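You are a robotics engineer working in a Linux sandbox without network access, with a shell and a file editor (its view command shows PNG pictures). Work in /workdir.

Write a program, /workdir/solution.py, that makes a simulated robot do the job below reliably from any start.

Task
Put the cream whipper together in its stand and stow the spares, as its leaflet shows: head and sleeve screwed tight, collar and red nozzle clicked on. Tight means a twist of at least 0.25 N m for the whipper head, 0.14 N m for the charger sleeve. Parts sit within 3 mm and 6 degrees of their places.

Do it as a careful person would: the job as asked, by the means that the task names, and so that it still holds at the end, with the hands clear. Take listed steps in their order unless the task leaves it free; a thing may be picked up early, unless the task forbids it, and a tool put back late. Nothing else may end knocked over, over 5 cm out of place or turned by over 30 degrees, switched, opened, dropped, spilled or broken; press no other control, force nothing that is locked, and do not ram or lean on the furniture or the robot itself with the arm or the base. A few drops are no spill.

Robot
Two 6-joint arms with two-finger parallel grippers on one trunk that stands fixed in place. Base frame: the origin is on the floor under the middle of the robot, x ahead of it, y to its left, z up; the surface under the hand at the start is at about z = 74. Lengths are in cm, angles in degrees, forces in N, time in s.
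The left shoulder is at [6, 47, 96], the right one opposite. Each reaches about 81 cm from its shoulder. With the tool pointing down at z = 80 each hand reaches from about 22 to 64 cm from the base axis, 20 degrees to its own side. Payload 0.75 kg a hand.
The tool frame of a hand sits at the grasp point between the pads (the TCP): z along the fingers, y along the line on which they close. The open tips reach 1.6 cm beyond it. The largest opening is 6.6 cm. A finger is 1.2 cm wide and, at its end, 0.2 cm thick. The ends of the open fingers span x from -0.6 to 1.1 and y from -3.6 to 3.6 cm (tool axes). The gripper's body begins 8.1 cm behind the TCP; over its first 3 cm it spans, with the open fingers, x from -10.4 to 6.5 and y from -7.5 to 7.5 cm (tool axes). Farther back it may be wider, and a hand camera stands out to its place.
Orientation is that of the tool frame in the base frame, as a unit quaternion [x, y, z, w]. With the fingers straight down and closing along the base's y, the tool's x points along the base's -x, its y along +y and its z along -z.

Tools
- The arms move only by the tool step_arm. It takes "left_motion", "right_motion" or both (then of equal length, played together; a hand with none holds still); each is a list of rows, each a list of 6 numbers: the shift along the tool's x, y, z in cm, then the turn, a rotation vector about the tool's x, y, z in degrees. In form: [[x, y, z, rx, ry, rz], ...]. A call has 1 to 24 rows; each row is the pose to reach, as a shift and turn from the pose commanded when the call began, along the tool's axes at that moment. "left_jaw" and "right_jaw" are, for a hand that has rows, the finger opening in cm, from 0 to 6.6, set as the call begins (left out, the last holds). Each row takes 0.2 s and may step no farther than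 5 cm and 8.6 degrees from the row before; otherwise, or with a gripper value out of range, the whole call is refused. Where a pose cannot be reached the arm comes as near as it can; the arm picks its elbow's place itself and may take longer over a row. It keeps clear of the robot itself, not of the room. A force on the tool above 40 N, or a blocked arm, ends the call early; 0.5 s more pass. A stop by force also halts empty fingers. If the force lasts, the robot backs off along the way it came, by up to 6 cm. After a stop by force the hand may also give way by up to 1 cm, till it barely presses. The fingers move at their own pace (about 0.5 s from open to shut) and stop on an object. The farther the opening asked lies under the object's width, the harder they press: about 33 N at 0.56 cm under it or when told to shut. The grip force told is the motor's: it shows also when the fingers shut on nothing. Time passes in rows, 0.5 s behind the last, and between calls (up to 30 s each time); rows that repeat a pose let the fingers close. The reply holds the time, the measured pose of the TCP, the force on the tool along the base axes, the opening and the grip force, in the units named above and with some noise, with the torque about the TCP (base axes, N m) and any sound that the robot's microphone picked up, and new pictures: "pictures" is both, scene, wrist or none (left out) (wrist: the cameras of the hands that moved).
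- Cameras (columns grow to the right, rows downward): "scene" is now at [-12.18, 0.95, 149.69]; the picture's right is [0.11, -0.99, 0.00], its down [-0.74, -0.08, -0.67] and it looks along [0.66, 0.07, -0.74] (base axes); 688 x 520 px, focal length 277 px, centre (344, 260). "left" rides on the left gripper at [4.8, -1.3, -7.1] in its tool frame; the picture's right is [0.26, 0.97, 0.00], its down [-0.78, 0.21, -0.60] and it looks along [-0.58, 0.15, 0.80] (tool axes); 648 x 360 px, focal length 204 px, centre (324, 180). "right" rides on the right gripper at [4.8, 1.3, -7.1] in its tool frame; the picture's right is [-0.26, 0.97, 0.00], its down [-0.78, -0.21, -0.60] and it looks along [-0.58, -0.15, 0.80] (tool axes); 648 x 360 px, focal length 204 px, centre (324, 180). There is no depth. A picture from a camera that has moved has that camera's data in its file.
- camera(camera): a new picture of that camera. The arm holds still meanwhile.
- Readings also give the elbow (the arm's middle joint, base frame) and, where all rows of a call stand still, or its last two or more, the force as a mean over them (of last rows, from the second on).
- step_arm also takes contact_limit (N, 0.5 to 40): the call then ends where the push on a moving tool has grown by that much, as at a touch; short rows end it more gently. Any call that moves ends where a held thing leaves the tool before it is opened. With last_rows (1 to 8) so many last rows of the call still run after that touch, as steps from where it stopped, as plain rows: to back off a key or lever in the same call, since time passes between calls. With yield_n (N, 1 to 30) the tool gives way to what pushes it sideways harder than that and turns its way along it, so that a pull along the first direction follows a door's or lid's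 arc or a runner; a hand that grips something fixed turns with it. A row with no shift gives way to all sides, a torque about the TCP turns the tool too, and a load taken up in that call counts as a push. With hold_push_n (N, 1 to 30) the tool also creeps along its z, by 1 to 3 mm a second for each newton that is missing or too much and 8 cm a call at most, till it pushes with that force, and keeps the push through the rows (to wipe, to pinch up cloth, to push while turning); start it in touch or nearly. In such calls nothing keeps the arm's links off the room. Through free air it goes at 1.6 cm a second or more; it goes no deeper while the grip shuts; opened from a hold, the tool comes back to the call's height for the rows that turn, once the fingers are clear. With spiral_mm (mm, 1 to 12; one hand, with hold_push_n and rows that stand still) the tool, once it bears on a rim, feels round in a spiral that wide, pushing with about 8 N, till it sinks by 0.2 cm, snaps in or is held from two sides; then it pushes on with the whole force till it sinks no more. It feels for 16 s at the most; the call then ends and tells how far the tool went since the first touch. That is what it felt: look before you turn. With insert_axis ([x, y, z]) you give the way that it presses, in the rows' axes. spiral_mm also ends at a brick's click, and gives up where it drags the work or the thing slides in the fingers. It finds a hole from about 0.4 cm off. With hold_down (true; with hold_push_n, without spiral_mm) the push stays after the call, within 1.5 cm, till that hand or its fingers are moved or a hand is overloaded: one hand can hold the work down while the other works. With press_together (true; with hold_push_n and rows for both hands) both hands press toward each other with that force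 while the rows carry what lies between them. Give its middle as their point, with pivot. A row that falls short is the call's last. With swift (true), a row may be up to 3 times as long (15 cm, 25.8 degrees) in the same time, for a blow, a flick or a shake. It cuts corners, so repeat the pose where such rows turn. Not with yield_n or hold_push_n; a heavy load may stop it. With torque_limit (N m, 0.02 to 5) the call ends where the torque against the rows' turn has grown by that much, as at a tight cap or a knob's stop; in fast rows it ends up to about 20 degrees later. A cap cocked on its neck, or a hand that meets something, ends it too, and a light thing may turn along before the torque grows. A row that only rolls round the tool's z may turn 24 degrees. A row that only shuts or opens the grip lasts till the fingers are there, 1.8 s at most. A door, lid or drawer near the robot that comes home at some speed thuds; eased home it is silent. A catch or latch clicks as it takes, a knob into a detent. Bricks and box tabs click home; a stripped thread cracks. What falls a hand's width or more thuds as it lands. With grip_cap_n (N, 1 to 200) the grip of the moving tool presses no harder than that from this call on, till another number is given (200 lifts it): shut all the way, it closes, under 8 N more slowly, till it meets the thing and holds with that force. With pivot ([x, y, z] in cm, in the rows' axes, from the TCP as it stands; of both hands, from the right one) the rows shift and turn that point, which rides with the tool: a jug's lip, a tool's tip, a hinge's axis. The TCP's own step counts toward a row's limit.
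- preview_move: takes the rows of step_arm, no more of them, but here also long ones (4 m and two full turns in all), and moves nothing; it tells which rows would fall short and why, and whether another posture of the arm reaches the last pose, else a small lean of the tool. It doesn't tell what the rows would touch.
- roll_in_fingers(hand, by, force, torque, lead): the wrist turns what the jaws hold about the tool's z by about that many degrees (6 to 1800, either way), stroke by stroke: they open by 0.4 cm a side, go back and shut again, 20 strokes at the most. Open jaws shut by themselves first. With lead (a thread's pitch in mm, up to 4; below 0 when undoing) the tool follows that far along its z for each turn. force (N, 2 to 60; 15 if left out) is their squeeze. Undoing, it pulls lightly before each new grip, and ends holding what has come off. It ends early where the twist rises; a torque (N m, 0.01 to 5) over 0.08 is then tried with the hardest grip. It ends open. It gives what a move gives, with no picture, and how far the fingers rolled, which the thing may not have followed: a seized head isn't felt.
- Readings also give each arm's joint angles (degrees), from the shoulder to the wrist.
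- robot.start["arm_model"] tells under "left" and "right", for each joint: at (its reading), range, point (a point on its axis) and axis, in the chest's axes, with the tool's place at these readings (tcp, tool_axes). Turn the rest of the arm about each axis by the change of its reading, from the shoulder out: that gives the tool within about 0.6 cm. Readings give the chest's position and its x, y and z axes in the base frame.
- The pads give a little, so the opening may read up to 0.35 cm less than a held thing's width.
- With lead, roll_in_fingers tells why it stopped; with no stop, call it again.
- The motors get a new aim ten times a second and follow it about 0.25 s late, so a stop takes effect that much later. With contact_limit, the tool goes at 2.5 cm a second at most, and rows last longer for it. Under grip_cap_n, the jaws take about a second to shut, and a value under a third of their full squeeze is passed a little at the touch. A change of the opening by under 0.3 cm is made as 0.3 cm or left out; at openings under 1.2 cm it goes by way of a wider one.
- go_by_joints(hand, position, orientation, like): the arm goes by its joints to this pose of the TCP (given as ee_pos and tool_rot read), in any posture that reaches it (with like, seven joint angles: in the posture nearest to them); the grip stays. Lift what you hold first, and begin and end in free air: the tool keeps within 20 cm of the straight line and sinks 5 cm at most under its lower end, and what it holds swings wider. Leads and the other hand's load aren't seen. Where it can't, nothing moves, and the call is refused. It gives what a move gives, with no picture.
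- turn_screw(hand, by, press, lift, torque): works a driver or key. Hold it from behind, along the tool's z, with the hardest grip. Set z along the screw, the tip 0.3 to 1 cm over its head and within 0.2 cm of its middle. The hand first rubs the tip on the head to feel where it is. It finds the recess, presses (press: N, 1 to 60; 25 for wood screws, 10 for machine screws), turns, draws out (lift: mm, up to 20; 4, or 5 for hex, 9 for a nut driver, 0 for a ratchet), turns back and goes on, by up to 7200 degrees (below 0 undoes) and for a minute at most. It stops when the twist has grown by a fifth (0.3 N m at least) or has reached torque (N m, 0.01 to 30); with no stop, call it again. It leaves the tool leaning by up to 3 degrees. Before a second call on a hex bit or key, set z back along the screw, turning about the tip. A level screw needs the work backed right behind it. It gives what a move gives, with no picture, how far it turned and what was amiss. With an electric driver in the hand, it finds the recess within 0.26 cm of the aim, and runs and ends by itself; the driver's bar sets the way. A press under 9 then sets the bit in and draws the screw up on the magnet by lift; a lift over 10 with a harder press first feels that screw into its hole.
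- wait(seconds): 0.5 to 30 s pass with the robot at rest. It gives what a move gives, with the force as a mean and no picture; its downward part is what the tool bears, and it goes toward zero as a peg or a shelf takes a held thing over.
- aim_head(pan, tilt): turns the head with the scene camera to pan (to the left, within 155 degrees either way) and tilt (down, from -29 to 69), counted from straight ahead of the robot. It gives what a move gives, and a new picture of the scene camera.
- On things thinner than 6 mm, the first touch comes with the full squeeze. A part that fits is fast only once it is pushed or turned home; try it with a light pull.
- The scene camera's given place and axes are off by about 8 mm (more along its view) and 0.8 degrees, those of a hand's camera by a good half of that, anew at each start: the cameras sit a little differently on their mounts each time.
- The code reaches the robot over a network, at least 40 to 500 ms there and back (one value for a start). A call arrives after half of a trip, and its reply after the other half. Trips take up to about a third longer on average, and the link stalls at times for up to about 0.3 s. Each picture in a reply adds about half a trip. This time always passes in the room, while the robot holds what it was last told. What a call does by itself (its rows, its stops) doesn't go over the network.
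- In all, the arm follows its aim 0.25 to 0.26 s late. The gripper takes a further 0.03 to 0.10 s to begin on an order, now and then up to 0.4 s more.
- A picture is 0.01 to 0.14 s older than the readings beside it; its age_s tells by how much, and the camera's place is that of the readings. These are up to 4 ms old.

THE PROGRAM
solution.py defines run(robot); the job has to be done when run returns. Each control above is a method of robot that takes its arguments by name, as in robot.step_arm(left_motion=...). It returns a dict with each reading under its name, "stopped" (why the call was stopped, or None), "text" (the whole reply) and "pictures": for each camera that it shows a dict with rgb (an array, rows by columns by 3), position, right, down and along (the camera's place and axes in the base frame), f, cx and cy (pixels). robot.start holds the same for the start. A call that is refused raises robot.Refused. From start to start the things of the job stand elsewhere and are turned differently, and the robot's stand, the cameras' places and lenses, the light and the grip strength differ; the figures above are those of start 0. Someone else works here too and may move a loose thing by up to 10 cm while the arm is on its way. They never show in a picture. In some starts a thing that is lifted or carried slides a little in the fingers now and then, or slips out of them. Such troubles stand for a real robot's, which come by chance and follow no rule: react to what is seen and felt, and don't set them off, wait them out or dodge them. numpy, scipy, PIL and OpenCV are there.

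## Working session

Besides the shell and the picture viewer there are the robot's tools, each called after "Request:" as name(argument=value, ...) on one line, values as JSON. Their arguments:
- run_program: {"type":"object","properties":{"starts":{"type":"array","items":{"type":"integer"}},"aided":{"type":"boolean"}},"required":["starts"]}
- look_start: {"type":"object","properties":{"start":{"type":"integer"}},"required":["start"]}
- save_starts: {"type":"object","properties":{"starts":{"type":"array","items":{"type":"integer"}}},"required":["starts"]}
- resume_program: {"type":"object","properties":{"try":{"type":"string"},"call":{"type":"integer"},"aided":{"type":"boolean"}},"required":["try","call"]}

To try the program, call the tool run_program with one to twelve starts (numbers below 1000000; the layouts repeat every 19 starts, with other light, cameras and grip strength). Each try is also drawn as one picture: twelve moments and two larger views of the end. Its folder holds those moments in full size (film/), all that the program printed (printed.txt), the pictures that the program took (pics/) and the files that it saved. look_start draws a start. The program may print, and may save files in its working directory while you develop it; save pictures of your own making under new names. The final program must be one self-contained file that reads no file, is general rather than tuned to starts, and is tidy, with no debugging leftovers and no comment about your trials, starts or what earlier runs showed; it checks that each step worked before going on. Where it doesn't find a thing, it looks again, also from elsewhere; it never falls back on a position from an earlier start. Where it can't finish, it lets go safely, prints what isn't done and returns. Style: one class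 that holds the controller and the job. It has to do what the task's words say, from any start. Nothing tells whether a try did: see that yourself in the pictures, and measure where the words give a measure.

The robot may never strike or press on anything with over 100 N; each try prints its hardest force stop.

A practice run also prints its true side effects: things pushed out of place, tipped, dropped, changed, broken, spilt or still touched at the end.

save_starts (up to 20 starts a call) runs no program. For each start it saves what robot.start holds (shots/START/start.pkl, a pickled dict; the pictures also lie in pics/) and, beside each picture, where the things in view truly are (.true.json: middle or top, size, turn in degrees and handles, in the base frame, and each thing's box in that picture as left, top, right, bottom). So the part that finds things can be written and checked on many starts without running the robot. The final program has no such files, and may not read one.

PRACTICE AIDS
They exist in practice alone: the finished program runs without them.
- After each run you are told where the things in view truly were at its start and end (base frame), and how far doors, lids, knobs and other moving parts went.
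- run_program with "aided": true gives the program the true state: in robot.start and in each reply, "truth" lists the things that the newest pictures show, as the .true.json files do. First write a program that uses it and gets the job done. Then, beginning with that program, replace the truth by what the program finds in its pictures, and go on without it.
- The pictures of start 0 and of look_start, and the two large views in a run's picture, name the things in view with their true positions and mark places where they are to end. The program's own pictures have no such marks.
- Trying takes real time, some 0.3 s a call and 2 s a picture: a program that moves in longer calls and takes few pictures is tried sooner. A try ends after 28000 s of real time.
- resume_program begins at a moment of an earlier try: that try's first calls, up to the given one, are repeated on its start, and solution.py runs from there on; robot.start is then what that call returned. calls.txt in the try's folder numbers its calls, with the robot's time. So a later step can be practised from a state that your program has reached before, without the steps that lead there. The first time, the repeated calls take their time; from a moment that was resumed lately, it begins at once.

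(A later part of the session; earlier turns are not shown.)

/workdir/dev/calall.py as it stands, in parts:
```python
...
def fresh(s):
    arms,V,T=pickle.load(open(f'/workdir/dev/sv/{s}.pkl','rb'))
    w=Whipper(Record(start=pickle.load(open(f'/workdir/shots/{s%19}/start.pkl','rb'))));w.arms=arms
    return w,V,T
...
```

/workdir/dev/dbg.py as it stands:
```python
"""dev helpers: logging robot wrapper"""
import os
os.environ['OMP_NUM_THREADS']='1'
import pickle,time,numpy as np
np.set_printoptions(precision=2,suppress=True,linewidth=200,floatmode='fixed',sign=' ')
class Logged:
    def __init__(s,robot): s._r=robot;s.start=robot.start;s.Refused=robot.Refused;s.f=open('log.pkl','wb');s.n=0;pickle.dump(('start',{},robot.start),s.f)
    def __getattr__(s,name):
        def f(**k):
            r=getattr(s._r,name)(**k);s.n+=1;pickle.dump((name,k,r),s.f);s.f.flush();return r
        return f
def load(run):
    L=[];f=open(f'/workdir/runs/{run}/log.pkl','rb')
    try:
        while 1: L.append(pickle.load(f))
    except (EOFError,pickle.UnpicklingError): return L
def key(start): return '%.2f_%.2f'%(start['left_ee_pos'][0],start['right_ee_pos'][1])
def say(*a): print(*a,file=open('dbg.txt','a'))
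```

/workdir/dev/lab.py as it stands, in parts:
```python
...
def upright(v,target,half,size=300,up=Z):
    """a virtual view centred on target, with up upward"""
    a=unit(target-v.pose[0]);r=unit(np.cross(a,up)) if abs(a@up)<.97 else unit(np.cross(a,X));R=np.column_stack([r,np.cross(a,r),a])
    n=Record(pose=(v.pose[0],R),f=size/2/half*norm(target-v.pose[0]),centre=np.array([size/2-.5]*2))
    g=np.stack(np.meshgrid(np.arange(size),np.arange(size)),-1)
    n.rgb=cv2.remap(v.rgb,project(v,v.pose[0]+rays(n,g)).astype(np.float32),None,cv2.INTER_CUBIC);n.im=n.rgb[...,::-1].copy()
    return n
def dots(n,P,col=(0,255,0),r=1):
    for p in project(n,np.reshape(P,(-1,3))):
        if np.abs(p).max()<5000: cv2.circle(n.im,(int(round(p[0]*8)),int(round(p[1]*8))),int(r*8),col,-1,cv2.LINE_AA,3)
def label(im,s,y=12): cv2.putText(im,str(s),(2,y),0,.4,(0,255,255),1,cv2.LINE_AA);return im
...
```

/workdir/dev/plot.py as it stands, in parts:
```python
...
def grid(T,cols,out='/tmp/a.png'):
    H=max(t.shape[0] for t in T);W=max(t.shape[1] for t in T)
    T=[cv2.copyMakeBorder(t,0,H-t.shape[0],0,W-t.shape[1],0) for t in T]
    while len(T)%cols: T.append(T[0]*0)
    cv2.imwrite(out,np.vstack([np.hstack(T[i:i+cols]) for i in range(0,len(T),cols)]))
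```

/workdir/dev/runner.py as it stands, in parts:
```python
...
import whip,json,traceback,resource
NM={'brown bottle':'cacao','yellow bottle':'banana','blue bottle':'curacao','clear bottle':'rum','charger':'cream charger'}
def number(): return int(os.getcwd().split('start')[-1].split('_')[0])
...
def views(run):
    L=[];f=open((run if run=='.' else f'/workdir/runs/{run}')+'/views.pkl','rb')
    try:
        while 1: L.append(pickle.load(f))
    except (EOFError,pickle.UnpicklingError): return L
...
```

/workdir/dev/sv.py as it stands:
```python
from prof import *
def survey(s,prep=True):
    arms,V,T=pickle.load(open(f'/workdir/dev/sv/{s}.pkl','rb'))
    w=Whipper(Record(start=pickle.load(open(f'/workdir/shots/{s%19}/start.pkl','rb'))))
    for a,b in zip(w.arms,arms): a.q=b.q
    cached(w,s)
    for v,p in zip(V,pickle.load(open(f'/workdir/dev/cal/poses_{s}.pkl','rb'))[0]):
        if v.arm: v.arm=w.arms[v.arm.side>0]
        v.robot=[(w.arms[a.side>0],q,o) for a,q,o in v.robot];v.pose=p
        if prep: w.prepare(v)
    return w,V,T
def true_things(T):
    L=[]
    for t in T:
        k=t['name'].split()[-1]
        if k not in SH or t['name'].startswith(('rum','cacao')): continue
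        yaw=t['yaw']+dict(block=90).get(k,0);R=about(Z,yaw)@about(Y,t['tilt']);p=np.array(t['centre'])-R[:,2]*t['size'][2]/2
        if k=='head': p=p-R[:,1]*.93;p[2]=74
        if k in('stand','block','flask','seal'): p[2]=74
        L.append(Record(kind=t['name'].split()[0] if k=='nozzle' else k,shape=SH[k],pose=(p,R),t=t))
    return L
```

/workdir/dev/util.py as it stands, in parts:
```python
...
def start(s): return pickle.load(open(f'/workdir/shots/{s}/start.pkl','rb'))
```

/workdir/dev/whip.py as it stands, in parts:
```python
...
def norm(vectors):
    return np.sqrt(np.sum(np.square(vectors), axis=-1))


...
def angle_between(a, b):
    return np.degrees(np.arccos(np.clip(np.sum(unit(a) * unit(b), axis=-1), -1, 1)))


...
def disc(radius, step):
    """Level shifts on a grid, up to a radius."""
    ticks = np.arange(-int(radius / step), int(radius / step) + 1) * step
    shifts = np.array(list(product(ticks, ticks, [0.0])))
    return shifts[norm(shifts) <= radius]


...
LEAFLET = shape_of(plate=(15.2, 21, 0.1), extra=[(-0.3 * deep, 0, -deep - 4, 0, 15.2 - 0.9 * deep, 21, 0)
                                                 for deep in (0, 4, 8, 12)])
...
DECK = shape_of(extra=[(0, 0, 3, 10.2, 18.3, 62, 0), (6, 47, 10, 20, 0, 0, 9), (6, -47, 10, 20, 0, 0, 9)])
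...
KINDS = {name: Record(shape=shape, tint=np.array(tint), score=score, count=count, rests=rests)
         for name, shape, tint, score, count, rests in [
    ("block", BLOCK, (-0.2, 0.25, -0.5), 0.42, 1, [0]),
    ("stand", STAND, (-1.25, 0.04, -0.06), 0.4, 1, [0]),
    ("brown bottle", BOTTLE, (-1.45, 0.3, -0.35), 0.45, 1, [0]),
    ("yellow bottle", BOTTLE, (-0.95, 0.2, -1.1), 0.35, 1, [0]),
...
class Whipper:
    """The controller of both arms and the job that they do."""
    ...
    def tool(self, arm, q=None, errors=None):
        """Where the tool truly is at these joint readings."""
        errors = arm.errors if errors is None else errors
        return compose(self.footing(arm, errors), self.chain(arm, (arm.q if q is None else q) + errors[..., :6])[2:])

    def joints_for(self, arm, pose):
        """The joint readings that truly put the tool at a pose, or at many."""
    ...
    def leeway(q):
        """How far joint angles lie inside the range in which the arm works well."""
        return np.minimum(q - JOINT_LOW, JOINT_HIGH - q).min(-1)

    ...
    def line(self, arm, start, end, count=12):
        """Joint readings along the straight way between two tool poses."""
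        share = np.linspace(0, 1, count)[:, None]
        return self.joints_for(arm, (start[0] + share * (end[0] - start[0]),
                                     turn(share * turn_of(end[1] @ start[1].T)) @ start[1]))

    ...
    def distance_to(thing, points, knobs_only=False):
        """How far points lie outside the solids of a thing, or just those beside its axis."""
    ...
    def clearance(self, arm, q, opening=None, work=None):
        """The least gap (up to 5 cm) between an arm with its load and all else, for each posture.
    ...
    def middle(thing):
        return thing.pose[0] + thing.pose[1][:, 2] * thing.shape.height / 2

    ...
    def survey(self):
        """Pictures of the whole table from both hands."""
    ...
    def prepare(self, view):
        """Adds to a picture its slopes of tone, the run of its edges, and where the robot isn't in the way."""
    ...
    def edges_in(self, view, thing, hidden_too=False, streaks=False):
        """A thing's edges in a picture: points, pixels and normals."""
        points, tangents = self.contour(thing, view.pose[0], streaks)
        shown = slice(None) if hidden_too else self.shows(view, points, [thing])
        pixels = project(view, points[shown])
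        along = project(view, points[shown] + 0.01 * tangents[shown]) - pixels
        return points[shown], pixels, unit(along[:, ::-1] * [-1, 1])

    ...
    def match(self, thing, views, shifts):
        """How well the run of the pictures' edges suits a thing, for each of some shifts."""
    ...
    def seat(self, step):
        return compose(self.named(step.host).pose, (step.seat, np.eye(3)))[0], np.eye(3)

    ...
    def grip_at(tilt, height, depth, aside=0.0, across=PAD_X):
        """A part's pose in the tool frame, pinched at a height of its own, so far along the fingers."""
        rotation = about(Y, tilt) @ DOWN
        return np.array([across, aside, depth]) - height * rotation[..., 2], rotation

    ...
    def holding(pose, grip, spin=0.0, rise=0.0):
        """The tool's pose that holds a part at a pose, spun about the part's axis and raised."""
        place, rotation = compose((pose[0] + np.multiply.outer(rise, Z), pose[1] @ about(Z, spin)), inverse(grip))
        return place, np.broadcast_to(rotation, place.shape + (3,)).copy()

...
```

```bash
cd /workdir && cat > dev/lg <<'E'
#!/bin/sh
# lg run from-call to-call [grep -v]
awk -v a=$2 -v b=$3 '($1+0>=a && $1+0<=b)' /workdir/runs/$1/dbg.txt | sed 's/  */ /g; s/true-belief/t-b/; s/\[ /[/g' | grep -v "${4:-CHECKP}" | cut -c1-210
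E
chmod +x dev/lg; dev/lg 035_start39 172 215;  echo; dev/lg 035_start41 499 540; echo; dev/lg 035_start42 582 790 'PEEK head\|refit True.*head\|CHECK\|inspect_seat'
```

```text
 176 394 = refit True moved [-0.04 0.04 0.16] flask [46.98 4.35 81.32] yaw -70 tilt 0 t-b [-0.18 -0.25 -0.22] yaw 137 tilt 0
 176 394 pick left head . 40.00 .
 179 402 = refit True moved [0.02 -0.00 0.03] head [33.07 22.81 76.54] yaw 10 tilt 0 t-b [-0.01 -0.32 0.06] yaw 10 tilt 0
 182 409 shut left head . -> None F [2.2, -1.9, 0.0] jaw 5.92
 183 412 insert left head .
 185 417 = held head [47.10 4.49 91.57] yaw -90 tilt 0 t-b [-0.02 -0.34 -1.67] yaw -93 tilt 1
 185 417 = refit True moved [0.03 0.03 0.07] flask [47.01 4.39 81.39] yaw -70 tilt 0 t-b [0.09 -0.49 -0.09] yaw 136 tilt 3
 189 425 lower left . 270.00 0.70 3 0.20 -> [0.16 -0.30 2.13] F [-0.8, 1.9, 18.8] jaw 5.75
 194 434 lower left . 270.00 0.70 3 0.27 -> [0.18 -0.16 2.10] F [-2.6, 3.7, 13.8] jaw 5.75
 199 443 lower left . 270.00 0.70 3 0.26 -> [0.06 -0.17 2.11] F [-4.0, 3.9, 9.9] jaw 5.75
 203 451 lower left . 270.00 0.70 3 0.26 -> [0.18 -0.21 2.13] F [-8.4, 9.1, 7.9] jaw 5.71
 208 460 lower left . 270.00 0.70 3 0.27 -> [0.20 -0.28 2.17] F [-6.4, 6.5, 9.8] jaw 5.71
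 212 468 lower left . 270.00 0.70 3 0.27 -> [0.15 -0.20 2.18] F [-7.3, 8.5, 7.6] jaw 5.71
 215 474 lower left . 270.00 0.70 3 0.27 -> [0.03 -0.12 2.17] F [-4.0, 4.8, 6.6] jaw 5.71

 505 1056 = inspected sleeve [38.32 26.07 75.62] yaw 81 tilt 90 t-b [-0.52 0.33 -0.12] yaw 81 tilt 90
 505 1056 plan sleeve sleeve -> cost 1.8 left tilt 60 spin 0 stop None
 505 1056 inspect_seat left sleeve
 510 1066 = refit True moved [0.01 0.07 -0.06] head [40.50 9.00 88.31] yaw 61 tilt 0 t-b [-0.27 0.47 -0.11] yaw 63 tilt 0
 510 1066 pick left sleeve . 0.00 .
 514 1075 = refit True moved [-0.00 0.09 0.04] sleeve [38.31 26.16 75.67] yaw 81 tilt 90 t-b [-0.51 0.24 -0.17] yaw 81 tilt 90
 516 1080 shut left sleeve . -> None F [3.4, -1.6, 0.1] jaw 2.96
 517 1083 insert left sleeve .
 520 1090 = held sleeve [41.04 10.37 98.41] yaw -100 tilt 0 t-b [-0.34 0.33 -0.21] yaw 86 tilt 178
 520 1090 = refit True moved [0.00 -0.01 -0.01] head [40.50 9.00 88.30] yaw 61 tilt 0 t-b [-0.27 0.48 -0.10] yaw 63 tilt 0
 525 1100 lower left . 260.00 0.55 3 0.64 -> [-0.44 -1.18 1.33] F [-0.2, -4.5, 9.7] jaw 2.89
 530 1110 lower left . 260.00 0.55 3 0.20 -> [0.40 -0.07 0.66] F [2.3, -5.9, 10.4] jaw 2.89
 531 1111 lower left . 260.00 0 4 -> [0.29 -0.05 0.03] F [-3.9, -3.3, 8.5] jaw 2.89
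 533 1114 !! heard: thud
 534 1116 screw sleeve sleeve
 539 1128 TROUBLE the fingers didn't get the sleeve
 539 1128 recover

 588 1182 = inspected pin [53.30 -21.45 74.80] yaw -0 tilt 0 t-b [-0.60 -0.15 -0.00] yaw 139 tilt 0
 588 1182 plan pin pin -> cost 8.5 right tilt 0 spin 50 stop (array([33.50, 0.00, 74.00]), array([0.00, 0.00, 1.00]))
 588 1182 pick right pin . 50.00 .
 591 1193 = refit True moved [-0.00 0.01 -0.02] pin [53.30 -21.44 74.78] yaw -0 tilt 0 t-b [-0.60 -0.16 0.02] yaw 139 tilt 0
 595 1201 shut right pin . -> None F [7.8, 5.6, 0.9] jaw 1.03
 596 1204 set_down right .
 599 1213 lower right . 250.00 -0.05 1.50 -> [0.05 -0.01 -0.08] F [-4.4, -6.4, 4.9] jaw 1.03
 607 1228 = inspected pin [33.51 0.07 74.91] yaw -0 tilt 0 t-b [-0.41 -0.07 -0.01] yaw 29 tilt 0
 607 1228 plan pin pin -> cost inf left tilt -150 spin 0 stop None
 607 1228 TROUBLE no hand gets the pin to its place
 607 1228 recover
 613 1251 = inspected pin [33.50 0.12 74.78] yaw 0 tilt 0 t-b [-0.40 -0.12 0.12] yaw 29 tilt 0
 613 1251 plan pin pin -> cost 3.5 left tilt 40 spin 340 stop None
 618 1263 pick left pin . 340.00 .
 622 1272 = refit True moved [0.03 0.02 -0.03] pin [33.53 0.14 74.75] yaw 0 tilt 0 t-b [-0.43 -0.14 0.15] yaw 29 tilt 0
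 626 1280 shut left pin . -> None F [0.3, -4.5, 0.3] jaw 1.06
 627 1283 insert left pin .
 629 1288 = held pin [52.59 0.92 90.95] yaw -40 tilt 0 t-b [-0.29 -0.02 0.05] yaw -11 tilt 1
 632 1294 lower left . 320.00 0.15 3 0.20 -> [0.15 -0.07 0.46] F [0.6, -0.3, 7.2] jaw 1.06
 633 1295 lower left . 320.00 0 4 -> [0.09 -0.07 0.48] F [0.7, 0.4, 8.4] jaw 1.06
 637 1300 = PEEK pin [52.71 0.90 89.09] yaw -40 tilt 0 t-b [-0.21 -0.20 -0.09] yaw -18 tilt 0
 642 1310 = inspected collar [56.10 23.78 75.10] yaw -166 tilt 90 t-b [-0.40 -0.08 -0.10] yaw -146 tilt 90
 642 1310 plan collar collar -> cost 2.5 left tilt 70 spin 0 stop None
 647 1321 pick left collar . 0.00 .
 652 1335 = refit True moved [-0.04 -0.02 0.04] collar [56.06 23.77 75.14] yaw -166 tilt 90 t-b [-0.36 -0.07 -0.14] yaw -146 tilt 90
 658 1346 shut left collar . -> None F [-1.3, 0.1, 1.3] jaw 1.98
 659 1349 insert left collar .
 661 1354 = held collar [52.83 0.99 92.30] yaw -90 tilt 0 t-b [-0.23 -0.19 -0.10] yaw 91 tilt 1
 663 1359 lower left . 270.00 0.10 3 0.21 -> [-0.01 0.02 0.14] F [-9.4, 5.2, 7.0] jaw 1.98
 664 1360 lower left . 270.00 0 8 0.15 -> [0.22 -0.02 0.14] F [0.9, 1.0, 11.5] jaw 1.98
 665 1362 lower left . 270.00 0 12 0.15 -> [0.09 -0.01 0.12] F [-0.8, 1.5, 11.9] jaw 1.98
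 666 1363 lower left . 270.00 0 16 0.15 -> [0.17 0.02 0.10] F [2.4, -0.5, 14.8] jaw 1.98
 667 1364 !! heard: snap
 667 1364 lower left . 270.00 0 20 0.15 -> [0.18 0.00 0.01] F [1.0, 3.4, 22.4] jaw 1.98
 671 1369 = PEEK collar [52.81 0.88 89.70] yaw -90 tilt 0 t-b [-0.31 -0.18 -0.10] yaw 91 tilt 0
 676 1380 = inspected red nozzle [48.66 22.67 74.74] yaw -166 tilt 105 t-b [-0.33 -0.11 0.01] yaw -167 tilt 105
 676 1380 plan red nozzle red nozzle -> cost 3.3 left tilt 80 spin 0 stop None
 681 1391 pick left red nozzle . 0.00 .
 684 1397 = refit True moved [-0.01 -0.01 -0.02] red nozzle [48.65 22.67 74.72] yaw -166 tilt 105 t-b [-0.33 -0.11 0.03] yaw -167 tilt 105
 687 1403 shut left red nozzle . -> None F [1.1, -1.0, -1.1] jaw 1.56
 688 1406 insert left red nozzle .
 691 1412 = held red nozzle [52.93 0.88 93.52] yaw -70 tilt 0 t-b [-0.33 -0.08 -0.14] yaw 113 tilt 0
 694 1418 lower left . 290.00 0.10 3 0.20 -> [0.06 -0.06 0.50] F [-4.5, 3.4, 6.3] jaw 1.56
 695 1420 lower left . 290.00 0.20 8 0.15 -> [0.09 -0.05 0.37] F [-3.1, 2.5, 8.4] jaw 1.56
 696 1421 !! heard: snap
 696 1421 lower left . 290.00 0.07 12 0.15 -> [0.14 -0.10 0.06] F [-7.4, 3.2, 15.9] jaw 1.56
 700 1426 = PEEK red nozzle [52.83 0.87 91.64] yaw -70 tilt 0 t-b [-0.23 -0.16 -0.06] yaw 113 tilt 1
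 700 1426 plan charger charger -> cost 7.1 right tilt 50 spin 310 stop (array([39.00, -4.00, 74.00]), array([0.00, 0.00, 1.00]))
 700 1426 plan charger charger -> cost 5.8 right tilt 20 spin 40 stop (array([31.30, -6.00, 74.00]), array([0.00, 0.00, 1.00]))
 700 1426 plan charger charger -> cost 5.8 right tilt 30 spin 300 stop (array([31.30, -6.00, 74.00]), array([0.00, 0.00, 1.00]))
 700 1426 plan charger charger -> cost 2.0 left tilt 40 spin 280 stop None
 707 1460 = inspected charger [35.31 -11.83 77.27] yaw 0 tilt 0 t-b [-0.41 -0.07 -0.07] yaw -142 tilt 0
 707 1460 plan charger charger -> cost 1.4 right tilt 40 spin 350 stop None
 712 1471 pick right charger . 350.00 .
 716 1482 = refit True moved [0.00 -0.01 0.00] charger [35.31 -11.84 77.28] yaw 0 tilt 0 t-b [-0.41 -0.06 -0.08] yaw -142 tilt 0
 720 1490 shut right charger . -> None F [-0.4, -2.1, -0.3] jaw 1.63
 721 1493 insert right charger .
 723 1498 = held charger [50.74 -1.39 95.29] yaw 70 tilt 0 t-b [-0.34 -0.11 -0.09] yaw -72 tilt 1
 726 1504 lower right . 70.00 0.30 3 0.35 -> [-0.03 -0.07 0.02] F [4.3, 4.0, 7.7] jaw 1.63
 727 1505 lower right . 70.00 0 4 -> [-0.03 -0.00 0.02] F [0.4, 0.5, 3.7] jaw 1.63
 731 1510 = PEEK charger [50.73 -1.53 91.38] yaw 70 tilt 0 t-b [-0.43 -0.07 -0.08] yaw -72 tilt 0
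 737 1526 = inspected sleeve [33.71 11.60 75.51] yaw 68 tilt 90 t-b [-0.41 -0.10 -0.01] yaw -112 tilt 90
 737 1526 plan sleeve sleeve -> cost 1.9 left tilt 60 spin 0 stop None
 742 1536 pick left sleeve . 0.00 .
 746 1545 = refit True moved [-0.01 0.02 -0.00] sleeve [33.70 11.61 75.51] yaw 68 tilt 90 t-b [-0.40 -0.11 -0.01] yaw -112 tilt 90
 749 1552 shut left sleeve . -> None F [1.6, -2.7, 0.6] jaw 2.96
 750 1554 insert left sleeve .
 753 1560 = held sleeve [50.89 -1.54 98.62] yaw -10 tilt 0 t-b [-0.19 -0.16 -0.12] yaw 170 tilt 0
 758 1570 lower left . 350.00 0.55 3 0.64 -> [0.24 -0.19 1.58] F [2.8, -7.1, 10.7] jaw 2.96
 761 1576 lower left . 350.00 0.55 3 0.20 -> [0.10 -0.13 1.55] F [-3.9, 6.9, 6.9] jaw 2.96
 763 1580 lower left . 350.00 0.55 3 0.20 -> [-0.05 -0.04 0.55] F [-0.9, 0.8, 3.6] jaw 2.96
 764 1581 lower left . 350.00 0 4 -> [0.11 -0.03 0.55] F [-1.0, 1.4, 7.3] jaw 2.96
 767 1586 screw sleeve sleeve
 771 1594 shut left sleeve . -> None F [5.7, -8.3, 0.3] jaw 2.96
 775 1603 z 89.79 jaw 2.96 twists 13 5 18 21
 780 1614 shut left sleeve . -> None F [0.4, 0.7, 0.1] jaw 2.93
 784 1622 z 89.78 jaw 2.93 twists 17 10 14 16
 788 1632 shut left sleeve . -> None F [-5.8, 9.2, 0.5] jaw 2.93
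```

```bash
cd /workdir && cat dev/plot.py; cat > dev/off.py <<'E'
"""offline replay helpers"""
from runner import *
from lab import upright,dots,label
from plot import *
import glob,sys
def world(run,ck='end'):
    s=int(run.split('start')[-1].split('_')[0]);w=Whipper(Record(start=pickle.load(open(f'/workdir/shots/{s%19}/start.pkl','rb'))))
    w.__dict__.update(pickle.load(open(f'/workdir/runs/{run}/ck_{ck}.pkl','rb')))
    for t in w.things:
        if t.kind in KINDS: t.shape=KINDS[t.kind].shape
    return w
def shape(k): return KINDS[k].shape if k in KINDS else dict(deck=DECK,leaflet=LEAFLET)[k]
def adopt(w,v,things=True):
    if things: w.things=[Record(kind=k,pose=p,shape=shape(k),host=None) for k,p in v.things]
    if v.arm: v.arm=w.arms[v.arm.side>0]
    v.robot=[(w.arms[a.side>0],q,o) for a,q,o in v.robot]
    for a,q,o in v.robot: a.q,a.opening=q,o
    return w.prepare(v)
def show(w,t,v,size=240,half=None,c=None,r=.7,g=.7):
    n=upright(v,w.middle(t) if c is None else c,half or t.shape.bound*1.3,size);n.im=gam(n.im,g)
    if r: dots(n,w.edges_in(v,t)[0],r=r)
    return n.im
def gam(im,g=.65): return np.clip(255*(im/255.)**g,0,255).astype(np.uint8)
def runs(*pre): return sorted(os.path.basename(p) for x in pre for p in glob.glob(f'/workdir/runs/{x}*'))
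E
./py - <<'E'
from off import *
I=[]
for run in ['035_start39','035_start42','035_start41']:
    w=world(run);seen=set()
    for v in views(run):
        if v.held and v.held[0][0] not in seen and (run!='035_start39' or v.held[0][0]=='head') and (run!='035_start41' or v.held[0][0] in('sleeve','collar','pin','red nozzle')):
            adopt(w,v);k,g,p=v.held[0];seen.add(k);t=min([t for t in w.things if t.kind==k],key=lambda t:norm(t.pose[0]-p[0]));t.pose=p
            R=w.tool(v.arm)[1];a=np.arange(-2,2.01,.05);S=np.array([x*R[:,0]+z*R[:,2] for z in a for x in a])
            m=np.concatenate([w.match(t,[v],S[norm(S)<2.4])]);M=np.zeros(len(S));M[norm(S)<2.4]=m;M=M.reshape(len(a),-1)
            h=cv2.resize(cv2.applyColorMap(np.uint8(np.clip(M/.6,0,1)*255),cv2.COLORMAP_JET),(200,200));cv2.drawMarker(h,(100,100),(255,255,255),0,8)
            d=-R[2]*45;cv2.line(h,(100,100),(int(100+d[0]),int(100+d[2])),(255,255,255))
            I+=[label(show(w,t,v,200),k),label(h,'%.2f/%.2f %s'%(M[40,40],M.max(),(S[M.argmax()]@R)[::2]))]
grid(I,6)
E
```

```text
import numpy as np,cv2
C=[(0,0,220),(0,150,0),(220,0,0),(0,140,220),(200,0,200),(150,150,0),(0,0,0),(120,120,120)]
def panel(series,title='',W=620,H=300,dots=False,eq=False):
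    S=[(np.arange(len(s)),np.array(s,float)) if not isinstance(s,tuple) else (np.array(s[0],float),np.array(s[1],float)) for s in series]
    x0,x1=min(np.nanmin(s[0]) for s in S),max(np.nanmax(s[0]) for s in S);y0,y1=min(np.nanmin(s[1]) for s in S),max(np.nanmax(s[1]) for s in S)
    x1+=1e-9;y1+=1e-9
    if eq:
        k=max((x1-x0)/(W-70),(y1-y0)/(H-50));x1=x0+k*(W-70);y1=y0+k*(H-50)
    im=np.full((H,W,3),255,np.uint8)
    f=lambda x,y:(int(55+(x-x0)/(x1-x0)*(W-70)),int(H-25-(y-y0)/(y1-y0)*(H-50)))
    def ticks(a,b):
        st=10**np.floor(np.log10((b-a)/3));st*=1 if (b-a)/st<9 else 2 if (b-a)/st<18 else 5
        return np.arange(np.ceil(a/st),np.floor(b/st)+1)*st
    for t in ticks(x0,x1): cv2.line(im,f(t,y0),f(t,y1),(225,)*3);cv2.putText(im,'%g'%t,(f(t,y0)[0]-10,H-8),0,.4,(0,0,0))
    for t in ticks(y0,y1): cv2.line(im,f(x0,t),f(x1,t),(225,)*3);cv2.putText(im,'%g'%round(t,6),(2,f(x0,t)[1]+4),0,.4,(0,0,0))
    for i,s in enumerate(S):
        P=[f(*p) for p in zip(*s) if np.isfinite(p).all()]
        if not dots: cv2.polylines(im,[np.array(P)],False,C[i%8],1,cv2.LINE_AA)
        for p in P: cv2.circle(im,p,2 if len(P)<400 else 1,C[i%8],-1)
    cv2.putText(im,title,(60,15),0,.5,(0,0,0));return im
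def grid(T,cols,out='/tmp/a.png'):
    H=max(t.shape[0] for t in T);W=max(t.shape[1] for t in T)
    T=[cv2.copyMakeBorder(t,0,H-t.shape[0],0,W-t.shape[1],0) for t in T]
    while len(T)%cols: T.append(T[0]*0)
    cv2.imwrite(out,np.vstack([np.hstack(T[i:i+cols]) for i in range(0,len(T),cols)]))
```

View /tmp/a.png

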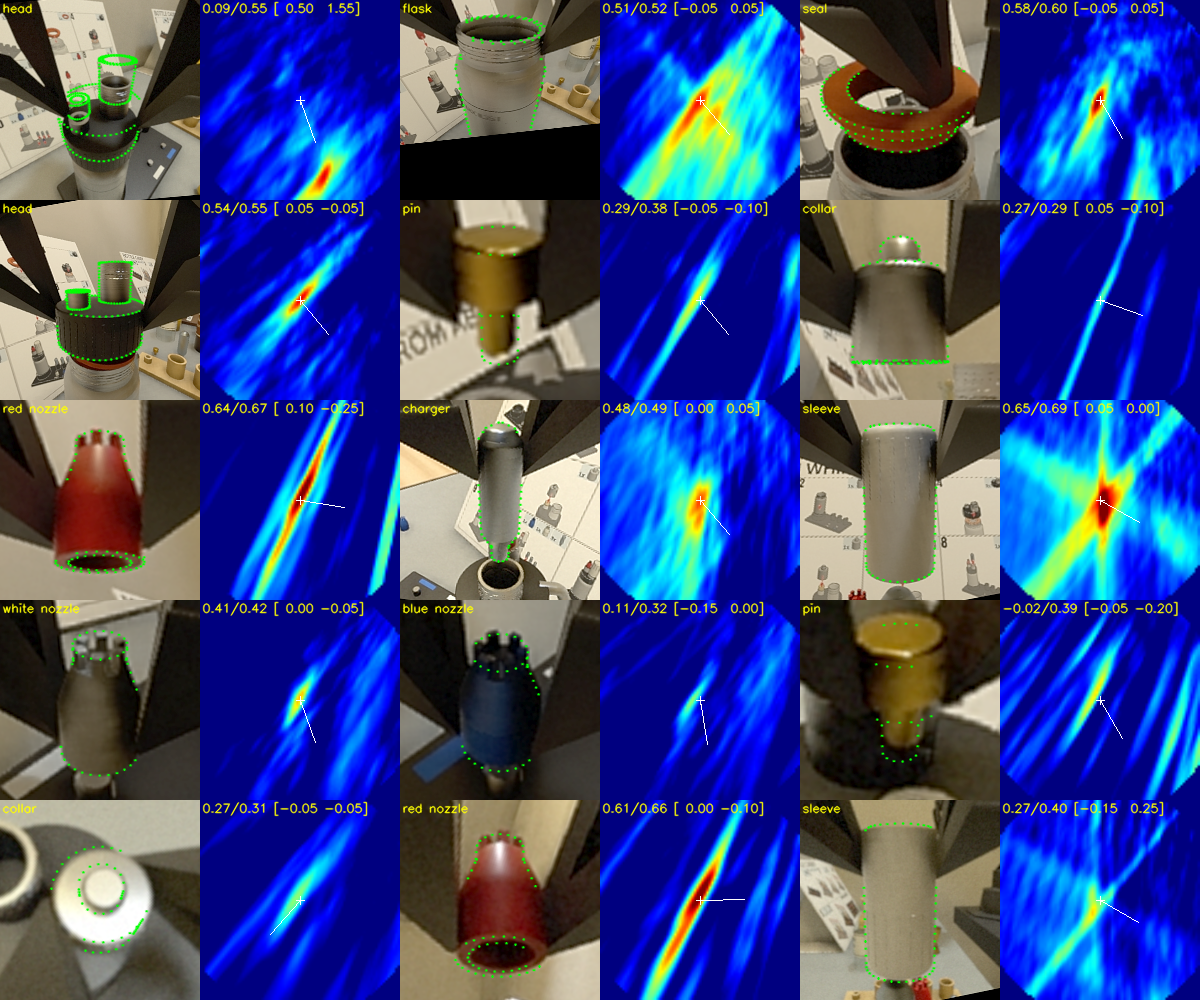

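```bash
cd /workdir && cat > dev/pl.py <<'E'
from det import *
def layout(s):
    w,V,T=survey(s,False)
    for a in w.arms: a.q=PARKED
    w.things+=[Record(kind=k,pose=p,host=None,shape=KINDS[k].shape if k in KINDS else LEAFLET) for k,p in pickle.load(open(f'/workdir/dev/cal/things_{s}.pkl','rb'))[1:]]
    for t in true_things(T):
        k=[k for k in KINDS if k.startswith(t.kind+' n') or k==t.kind][0]
        if not any(x.kind==k and norm(w.middle(x)-w.middle(t))<2.5 for x in w.things):
            if k!='charger': w.things=[x for x in w.things if x.kind!=k]
            t.kind=k;t.host=None;w.things.append(t)
    return w
E
./py - <<'E'
from pl import *
for s,kind in ((27,'charger'),(28,'sleeve'),(29,'pin'),(31,'sleeve'),(31,'pin'),(36,'collar'),(33,'pin'),(34,'pin'),(19,'red nozzle')):
    w=layout(s);t=max([t for t in w.things if t.kind==kind],key=lambda t:t.pose[0][0]);print(s,kind,w.middle(t),t.pose[1][:,2],[(x.kind,x.pose[0][:2].round().tolist()) for x in w.things if x is not t and w.distance_to(x,w.middle(t))<7])
    n=[st.kind for st in STEPS].index(kind)
    for st in STEPS[:n]:
        x=min([x for x in w.things if x.kind==st.kind],key=lambda t:t.pose[0][0]);x.pose=w.seat(st)
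    u=GRIPS[kind];G=w.grip_at(TILTS,*u.pinch)
    for a in w.arms:
        P=w.holding(t.pose,(G[0][:,None],G[1][:,None]),SPINS);q=w.joints_for(a,P);ok=(w.leeway(q)>0)&(np.abs(P[1][...,2,1])<.6)&(P[1][...,2,2]<.1)
        if not ok.any(): continue
        g=w.clearance(a,q[ok],u.width+1.3,t);i=g.argmax();A=w.things;L=[]
        for x in [None]+A:
            w.things=[x] if x else [];L.append((round(w.clearance(a,q[ok][i],u.width+1.3,t)[0],2).item(),x.kind if x else '-table'))
        w.things=A;print('   ',a.name,ok.sum(),'tilt',TILTS[np.argwhere(ok)[i][0]],'q',q[ok][i].round(),sorted(L)[:3])
E
```

```text
27 charger [ 70.60 -15.90  77.20] [ 0.00  0.00  1.00] [('leaflet', [66.0, 10.0])]
    right 31 tilt -40.0 q [  24.00   65.00   42.00   11.00   35.00  165.00] [(1.24, 'leaflet'), (1.27, 'clear bottle'), (1.56, 'charger')]
28 sleeve [ 51.00 -24.73  75.55] [-0.99 -0.16 -0.00] [('clear bottle', [48.0, -31.0])]
    right 139 tilt -110.0 q [29.00 61.00 51.00 -7.00 91.00 24.00] [(0.07, 'clear bottle'), (0.28, 'charger'), (1.97, '-table')]
29 pin [ 56.66  14.66  74.71] [-0.00 -0.00  1.00] [('leaflet', [67.0, 16.0]), ('stand', [49.0, 16.0])]
    left 195 tilt 10.0 q [34.00 59.00 51.00 -3.00 58.00 26.00] [(0.11, 'head'), (0.12, 'flask'), (0.14, 'leaflet')]
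31 sleeve [ 60.43 -26.03  75.64] [-0.98  0.21  0.00] [('clear bottle', [53.0, -31.0])]
    right 125 tilt -80.0 q [ 29.00  65.00  41.00 -21.00  80.00  41.00] [(-0.03, 'clear bottle'), (0.54, 'leaflet'), (0.92, '-table')]
31 pin [ 30.50 -23.80  74.80] [-0.00 -0.00 -1.00] [('block', [38.0, -17.0]), ('charger', [30.0, -25.0])]
    right 335 tilt 150.0 q [ 55.00  38.00 105.00 -20.00  63.00 -30.00] [(-1.76, '-table'), (-1.76, 'block'), (-1.76, 'blue bottle')]
36 collar [ 71.20  39.80  75.00] [ 0.72  0.69  0.00] [('leaflet', [67.0, 15.0])]
    left 36 tilt -100.0 q [   5.00   62.00   48.00    8.00   48.00 -132.00] [(-1.33, '-table'), (-1.33, 'block'), (-1.33, 'blue bottle')]
33 pin [ 49.95 -15.13  74.87] [-0.00  0.00  1.00] [('leaflet', [64.0, -3.0]), ('block', [44.0, -23.0]), ('white nozzle', [44.0, -16.0]), ('charger', [52.0, -20.0])]
    right 333 tilt 0.0 q [  38.00   52.00   64.00   -2.00   61.00 -142.00] [(0.18, 'charger'), (1.9, 'charger'), (1.97, '-table')]
34 pin [ 42.90 -24.40  75.80] [ 0.00  0.00  1.00] [('block', [44.0, -22.0])]
    right 475 tilt 10.0 q [ 28.00  32.00 104.00  11.00  43.00 -82.00] [(0.39, 'block'), (0.45, 'brown bottle'), (1.97, '-table')]
19 red nozzle [ 36.97 -17.54  74.69] [ 0.85 -0.46 -0.26] [('block', [39.0, -12.0]), ('brown bottle', [39.0, -26.0])]
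    right 143 tilt -110.0 q [  47.00   34.00  102.00   -8.00   43.00 -101.00] [(0.39, 'brown bottle'), (0.75, 'block'), (1.97, '-table')]
```

```bash
cd /workdir && cat >> dev/plot.py <<'E'
def topview(w,title='',k=4.0):
    im=np.full((int(62*k),int(112*k),3),255,np.uint8);f=lambda P:np.int32(np.stack([(54-P[...,1])*k,(80-P[...,0])*k],-1))
    for x in range(20,80,10): cv2.line(im,(0,int((80-x)*k)),(999,int((80-x)*k)),(230,)*3);cv2.putText(im,str(x),(0,int((80-x)*k)),0,.3,(0,0,0))
    for y in range(-50,51,10): cv2.line(im,(int((54-y)*k),0),(int((54-y)*k),999),(230,)*3)
    for t in w.things[1:]:
        for c in (t.pose[0]+t.shape.corners@t.pose[1].T).reshape(len(t.shape.solids),-1,3): cv2.polylines(im,[cv2.convexHull(f(c))],True,(150,150,150) if t.kind=='leaflet' else (0,0,0),1,cv2.LINE_AA)
        if t.kind not in('leaflet','stand','block') and 'bottle' not in t.kind: cv2.putText(im,t.kind[:3],tuple((f(w.middle(t))+[6,0]).tolist()),0,.35,(0,0,200),1,cv2.LINE_AA)
    cv2.putText(im,str(title),(20,14),0,.5,(200,0,0));return im
E
./py - <<'E'
from pl import *
grid([topview(layout(s),s%19) for s in (26,27,28,29,31,33,36,37,19)],3)
E
```

```text
(no output)
```

View /tmp/a.png

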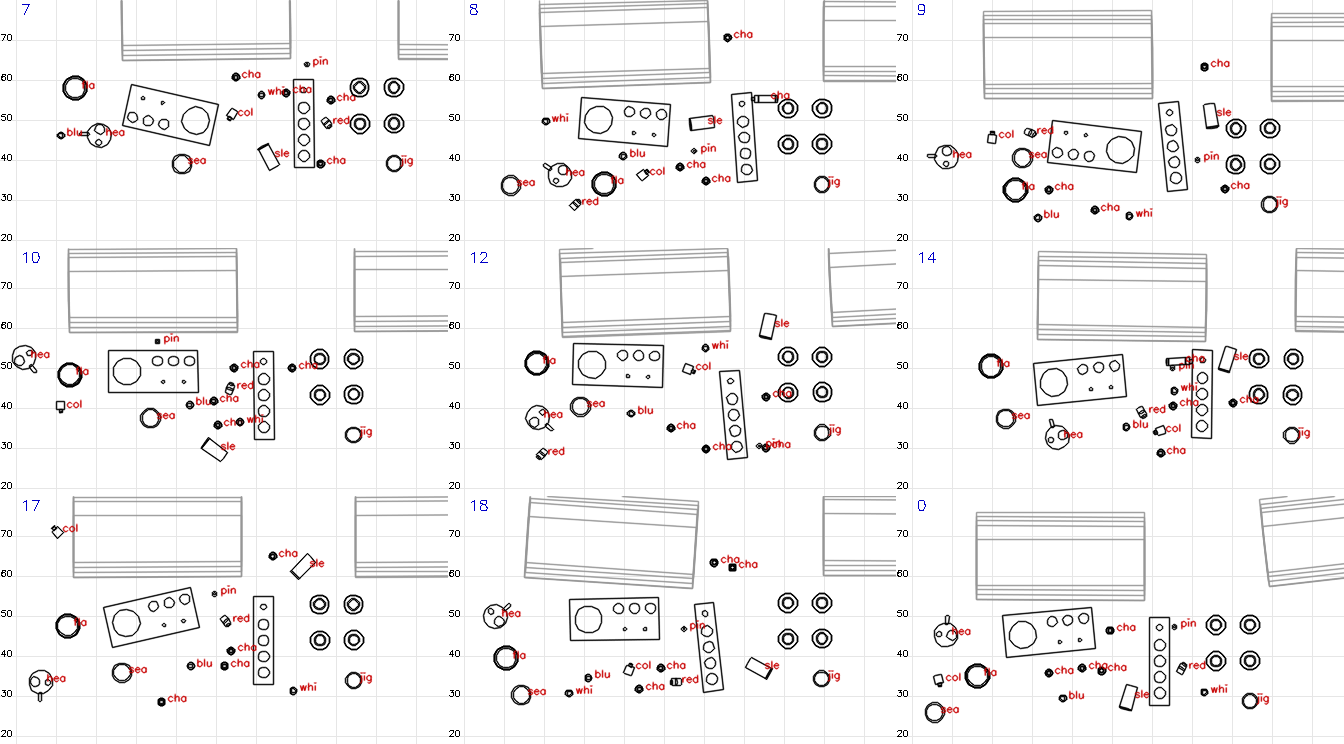

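```bash
cd /workdir && dev/lg 035_start40 305 566 | head -20; dev/lg 035_start41 362 438 'inspect_seat\|CHECK\|head'; dev/lg 035_start42 888 1100 'refit\|CHECK\|inspect\|shut\|pick\|insert\|PEEK stand'; ./py - <<'E'
from off import *
I=[]
for run in runs('035'):
    w=world(run);last={};n={}
    for v in views(run):
        for x in v.truth:
            if 'cream ch' in x['name']: continue
            if x['name'] in last and norm(np.subtract(x['centre'],last[x['name']][0]))>1.5 and abs(x['centre'][2]-last[x['name']][0][2])<.3 and x['centre'][2]<80: print(run,'MOVED',x['name'],last[x['name']],x['centre'],v.no,v.why[-3:])
            last[x['name']]=x['centre'],v.no
        if 'inspect' in v.why:
            adopt(w,v);t=min(w.things,key=lambda t:angle_between(w.middle(t)-v.pose[0],v.pose[1]@[0,-.3,1]))
            n[t.kind]=n.get(t.kind,0)+1
            if t.kind in('collar','sleeve') and n[t.kind]<5: I.append(label(show(w,t,v,200,r=0),run[-2:]+' %d %.2f'%(v.no,w.match(t,[v],disc(.3,.05)).max())))
grid(I,7)
E
```

```text
 311 605 TROUBLE the collar isn't where it was
 311 605 recover
 311 605 search collar
 396 776 TROUBLE the collar isn't where it was
 396 776 recover
 396 776 search collar
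 439 858 TROUBLE the collar isn't where it was
 439 858 recover
 439 858 search collar
 507 1000 TROUBLE the collar isn't where it was
 507 1000 recover
 507 1000 search collar
 526 1046 TROUBLE the collar isn't where it was
 526 1046 recover
 526 1046 search collar
 566 1137 TROUBLE the collar isn't where it was
 362 731 = PEEK pin [39.65 7.40 89.18] yaw 99 tilt 0 t-b [-0.35 0.60 -0.18] yaw 53 tilt 0
 370 757 = inspected collar [30.14 2.84 75.10] yaw 122 tilt 90 t-b [-0.44 4.76 -0.10] yaw -174 tilt 90
 370 757 plan collar collar -> cost 3.6 left tilt -70 spin 180 stop None
 375 766 pick left collar . 180.00 .
 379 778 is_gone collar rec -> True
 379 778 TROUBLE the collar has moved
 379 778 recover
 387 792 TROUBLE the collar isn't where it was
 387 792 recover
 387 792 search collar
 404 832 = inspected collar [30.02 7.31 75.12] yaw 96 tilt 90 t-b [-0.32 0.29 -0.12] yaw -174 tilt 90
 404 832 plan collar collar -> cost 3.4 left tilt -40 spin 180 stop None
 409 843 pick left collar . 180.00 .
 413 854 = refit True moved [0.03 0.02 -0.04] collar [30.04 7.32 75.07] yaw 96 tilt 90 t-b [-0.34 0.28 -0.07] yaw -174 tilt 90
 416 860 shut left collar . -> None F [-2.8, 3.3, 2.0] jaw 1.98
 417 863 insert left collar .
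 420 873 = held collar [39.86 7.42 92.13] yaw 30 tilt 0 t-b [-0.36 0.38 -0.03] yaw 148 tilt 0
 423 880 lower left . 30.00 0.10 3 0.21 -> [0.16 -0.22 0.78] F [1.5, -7.3, 12.3] jaw 1.98
 426 885 lower left . 30.00 0.10 3 0.20 -> [0.10 -0.16 0.77] F [-2.4, 4.9, 8.6] jaw 1.98
 430 892 lower left . 30.00 0.10 3 0.20 -> [0.02 -0.01 0.08] F [-1.3, 3.6, 2.5] jaw 1.98
 431 893 lower left . 30.00 0 8 0.15 -> [0.05 -0.02 0.06] F [1.6, -0.5, 7.2] jaw 1.98
 432 894 lower left . 30.00 0 12 0.15 -> [0.06 -0.01 0.06] F [3.2, -4.8, 11.4] jaw 1.98
 433 894 lower left . 30.00 0 16 0.15 -> [0.08 -0.07 0.05] F [2.5, -7.1, 15.8] jaw 1.98
 434 896 !! heard: snap
 434 896 lower left . 30.00 0 20 0.15 -> [0.11 -0.06 -0.06] F [0.4, -3.7, 16.8] jaw 1.98
 438 900 = PEEK collar [39.64 7.46 89.73] yaw 30 tilt 0 t-b [-0.24 0.44 -0.13] yaw 148 tilt 0
 893 1867 plan white nozzle white nozzle -> cost 3.7 right tilt 20 spin 290 stop (array([33.50, 0.00, 74.00]), array([0.00, 0.00, 1.00]))
 900 1886 set_down right .
 903 1895 lower right . 110.00 -0.05 1.50 -> [0.00 0.00 0.07] F [-4.3, -7.1, 6.2] jaw 1.56
 912 1917 plan white nozzle white nozzle -> cost 2.1 left tilt 20 spin 280 stop None
 931 1961 = held white nozzle [51.01 8.82 78.73] yaw 40 tilt 0 t-b [-0.31 -0.12 -0.14] yaw 88 tilt 0
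 934 1967 lower left . 40.00 0.05 3 0.20 -> [-0.02 0.03 0.06] F [-7.5, 7.5, 6.0] jaw 1.56
 935 1968 lower left . 40.00 0 4 -> [0.03 -0.03 0.06] F [-6.3, 7.0, 7.1] jaw 1.56
 939 1973 = PEEK white nozzle [51.22 8.84 76.73] yaw 40 tilt 0 t-b [-0.32 -0.14 -0.05] yaw 88 tilt 0
 944 1984 plan blue nozzle blue nozzle -> cost 1.9 left tilt 10 spin 340 stop None
 960 2016 = held blue nozzle [49.61 13.68 78.72] yaw -20 tilt 0 t-b [-0.31 -0.18 -0.04] yaw 55 tilt 0
 962 2021 lower left . 340.00 0.05 3 0.20 -> [-0.01 0.00 0.01] F [-4.6, 3.7, 4.9] jaw 1.56
 963 2022 lower left . 340.00 0 4 -> [0.00 0.00 0.01] F [0.9, -1.7, 2.9] jaw 1.56
 967 2027 = PEEK blue nozzle [49.57 13.60 76.70] yaw -20 tilt 0 t-b [-0.37 -0.10 -0.01] yaw 55 tilt 0
 967 2027 plan charger charger -> cost 6.7 right tilt 50 spin 310 stop (array([33.50, 0.00, 74.00]), array([0.00, 0.00, 1.00]))
 967 2027 plan charger charger -> cost 5.4 right tilt 20 spin 50 stop (array([33.50, 0.00, 74.00]), array([0.00, 0.00, 1.00]))
 967 2027 plan charger charger -> cost 5.3 right tilt 30 spin 300 stop (array([33.50, 0.00, 74.00]), array([0.00, 0.00, 1.00]))
 975 2063 plan charger charger -> cost 2.3 right tilt 40 spin 320 stop None
 992 2109 = held charger [46.92 5.86 83.20] yaw 70 tilt 0 t-b [-0.42 -0.06 -0.00] yaw -81 tilt 1
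 994 2114 lower right . 70.00 0.50 3 0.40 -> [-0.06 -0.09 0.15] F [-1.0, -3.0, 2.7] jaw 1.63
 995 2115 lower right . 70.00 0 4 -> [0.01 -0.02 0.02] F [-2.2, -4.8, 5.6] jaw 1.63
 999 2121 = PEEK charger [46.80 5.75 78.69] yaw 70 tilt 0 t-b [-0.40 -0.05 -0.09] yaw -82 tilt 0
 999 2121 plan charger charger -> cost 3.4 right tilt 60 spin 320 stop None
 999 2121 plan charger charger -> cost 2.9 right tilt 60 spin 0 stop None
1005 2136 plan charger charger -> cost 2.9 right tilt 60 spin 0 stop None
1022 2175 = held charger [45.43 9.61 82.89] yaw 30 tilt 0 t-b [-0.43 -0.11 -0.09] yaw 107 tilt 0
1024 2180 lower right . 30.00 0.50 3 0.40 -> [-0.05 -0.03 0.23] F [-0.1, -1.5, 4.4] jaw 1.63
1025 2181 lower right . 30.00 0 4 -> [0.02 0.07 0.15] F [-2.7, -7.6, 7.6] jaw 1.63
1029 2186 = PEEK charger [45.53 9.51 78.64] yaw 30 tilt 0 t-b [-0.43 -0.01 -0.04] yaw 107 tilt 0
1036 2207 plan charger charger -> cost 4.5 right tilt 60 spin 320 stop None
1056 2257 = held charger [43.92 13.40 82.97] yaw 70 tilt 0 t-b [-0.32 -0.10 -0.07] yaw 144 tilt 0
1058 2262 lower right . 70.00 0.50 3 0.40 -> [-0.06 0.01 0.38] F [0.0, -1.3, 3.8] jaw 1.63
1059 2263 lower right . 70.00 0 4 -> [0.03 -0.03 0.04] F [-5.1, -11.4, 7.5] jaw 1.63
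1063 2268 = PEEK charger [44.15 13.26 78.72] yaw 70 tilt 0 t-b [-0.35 -0.06 -0.12] yaw 143 tilt 0
035_start39 MOVED whipper stand ([50.0, 1.5, 76.3], 74) [47.1, -2.4, 76.3] 77 ['inspect_seat', 'close_ups', 'glance']
035_start41 MOVED valve collar ([29.5, 2.5, 75.0], 367) [29.7, 7.6, 75.0] 370 ['inspect', 'close_ups', 'glance']
035_start42 MOVED whipper flask ([55.5, 36.2, 79.7], 69) [64.5, 31.9, 79.7] 72 ['inspect', 'close_ups', 'glance']
035_start42 MOVED valve pin ([52.7, -21.6, 74.8], 591) [33.1, 0.0, 74.9] 605 ['inspect', 'close_ups', 'glance']
035_start42 MOVED white nozzle ([31.1, -24.1, 75.1], 896) [33.2, -0.1, 75.1] 910 ['inspect', 'close_ups', 'glance']
```

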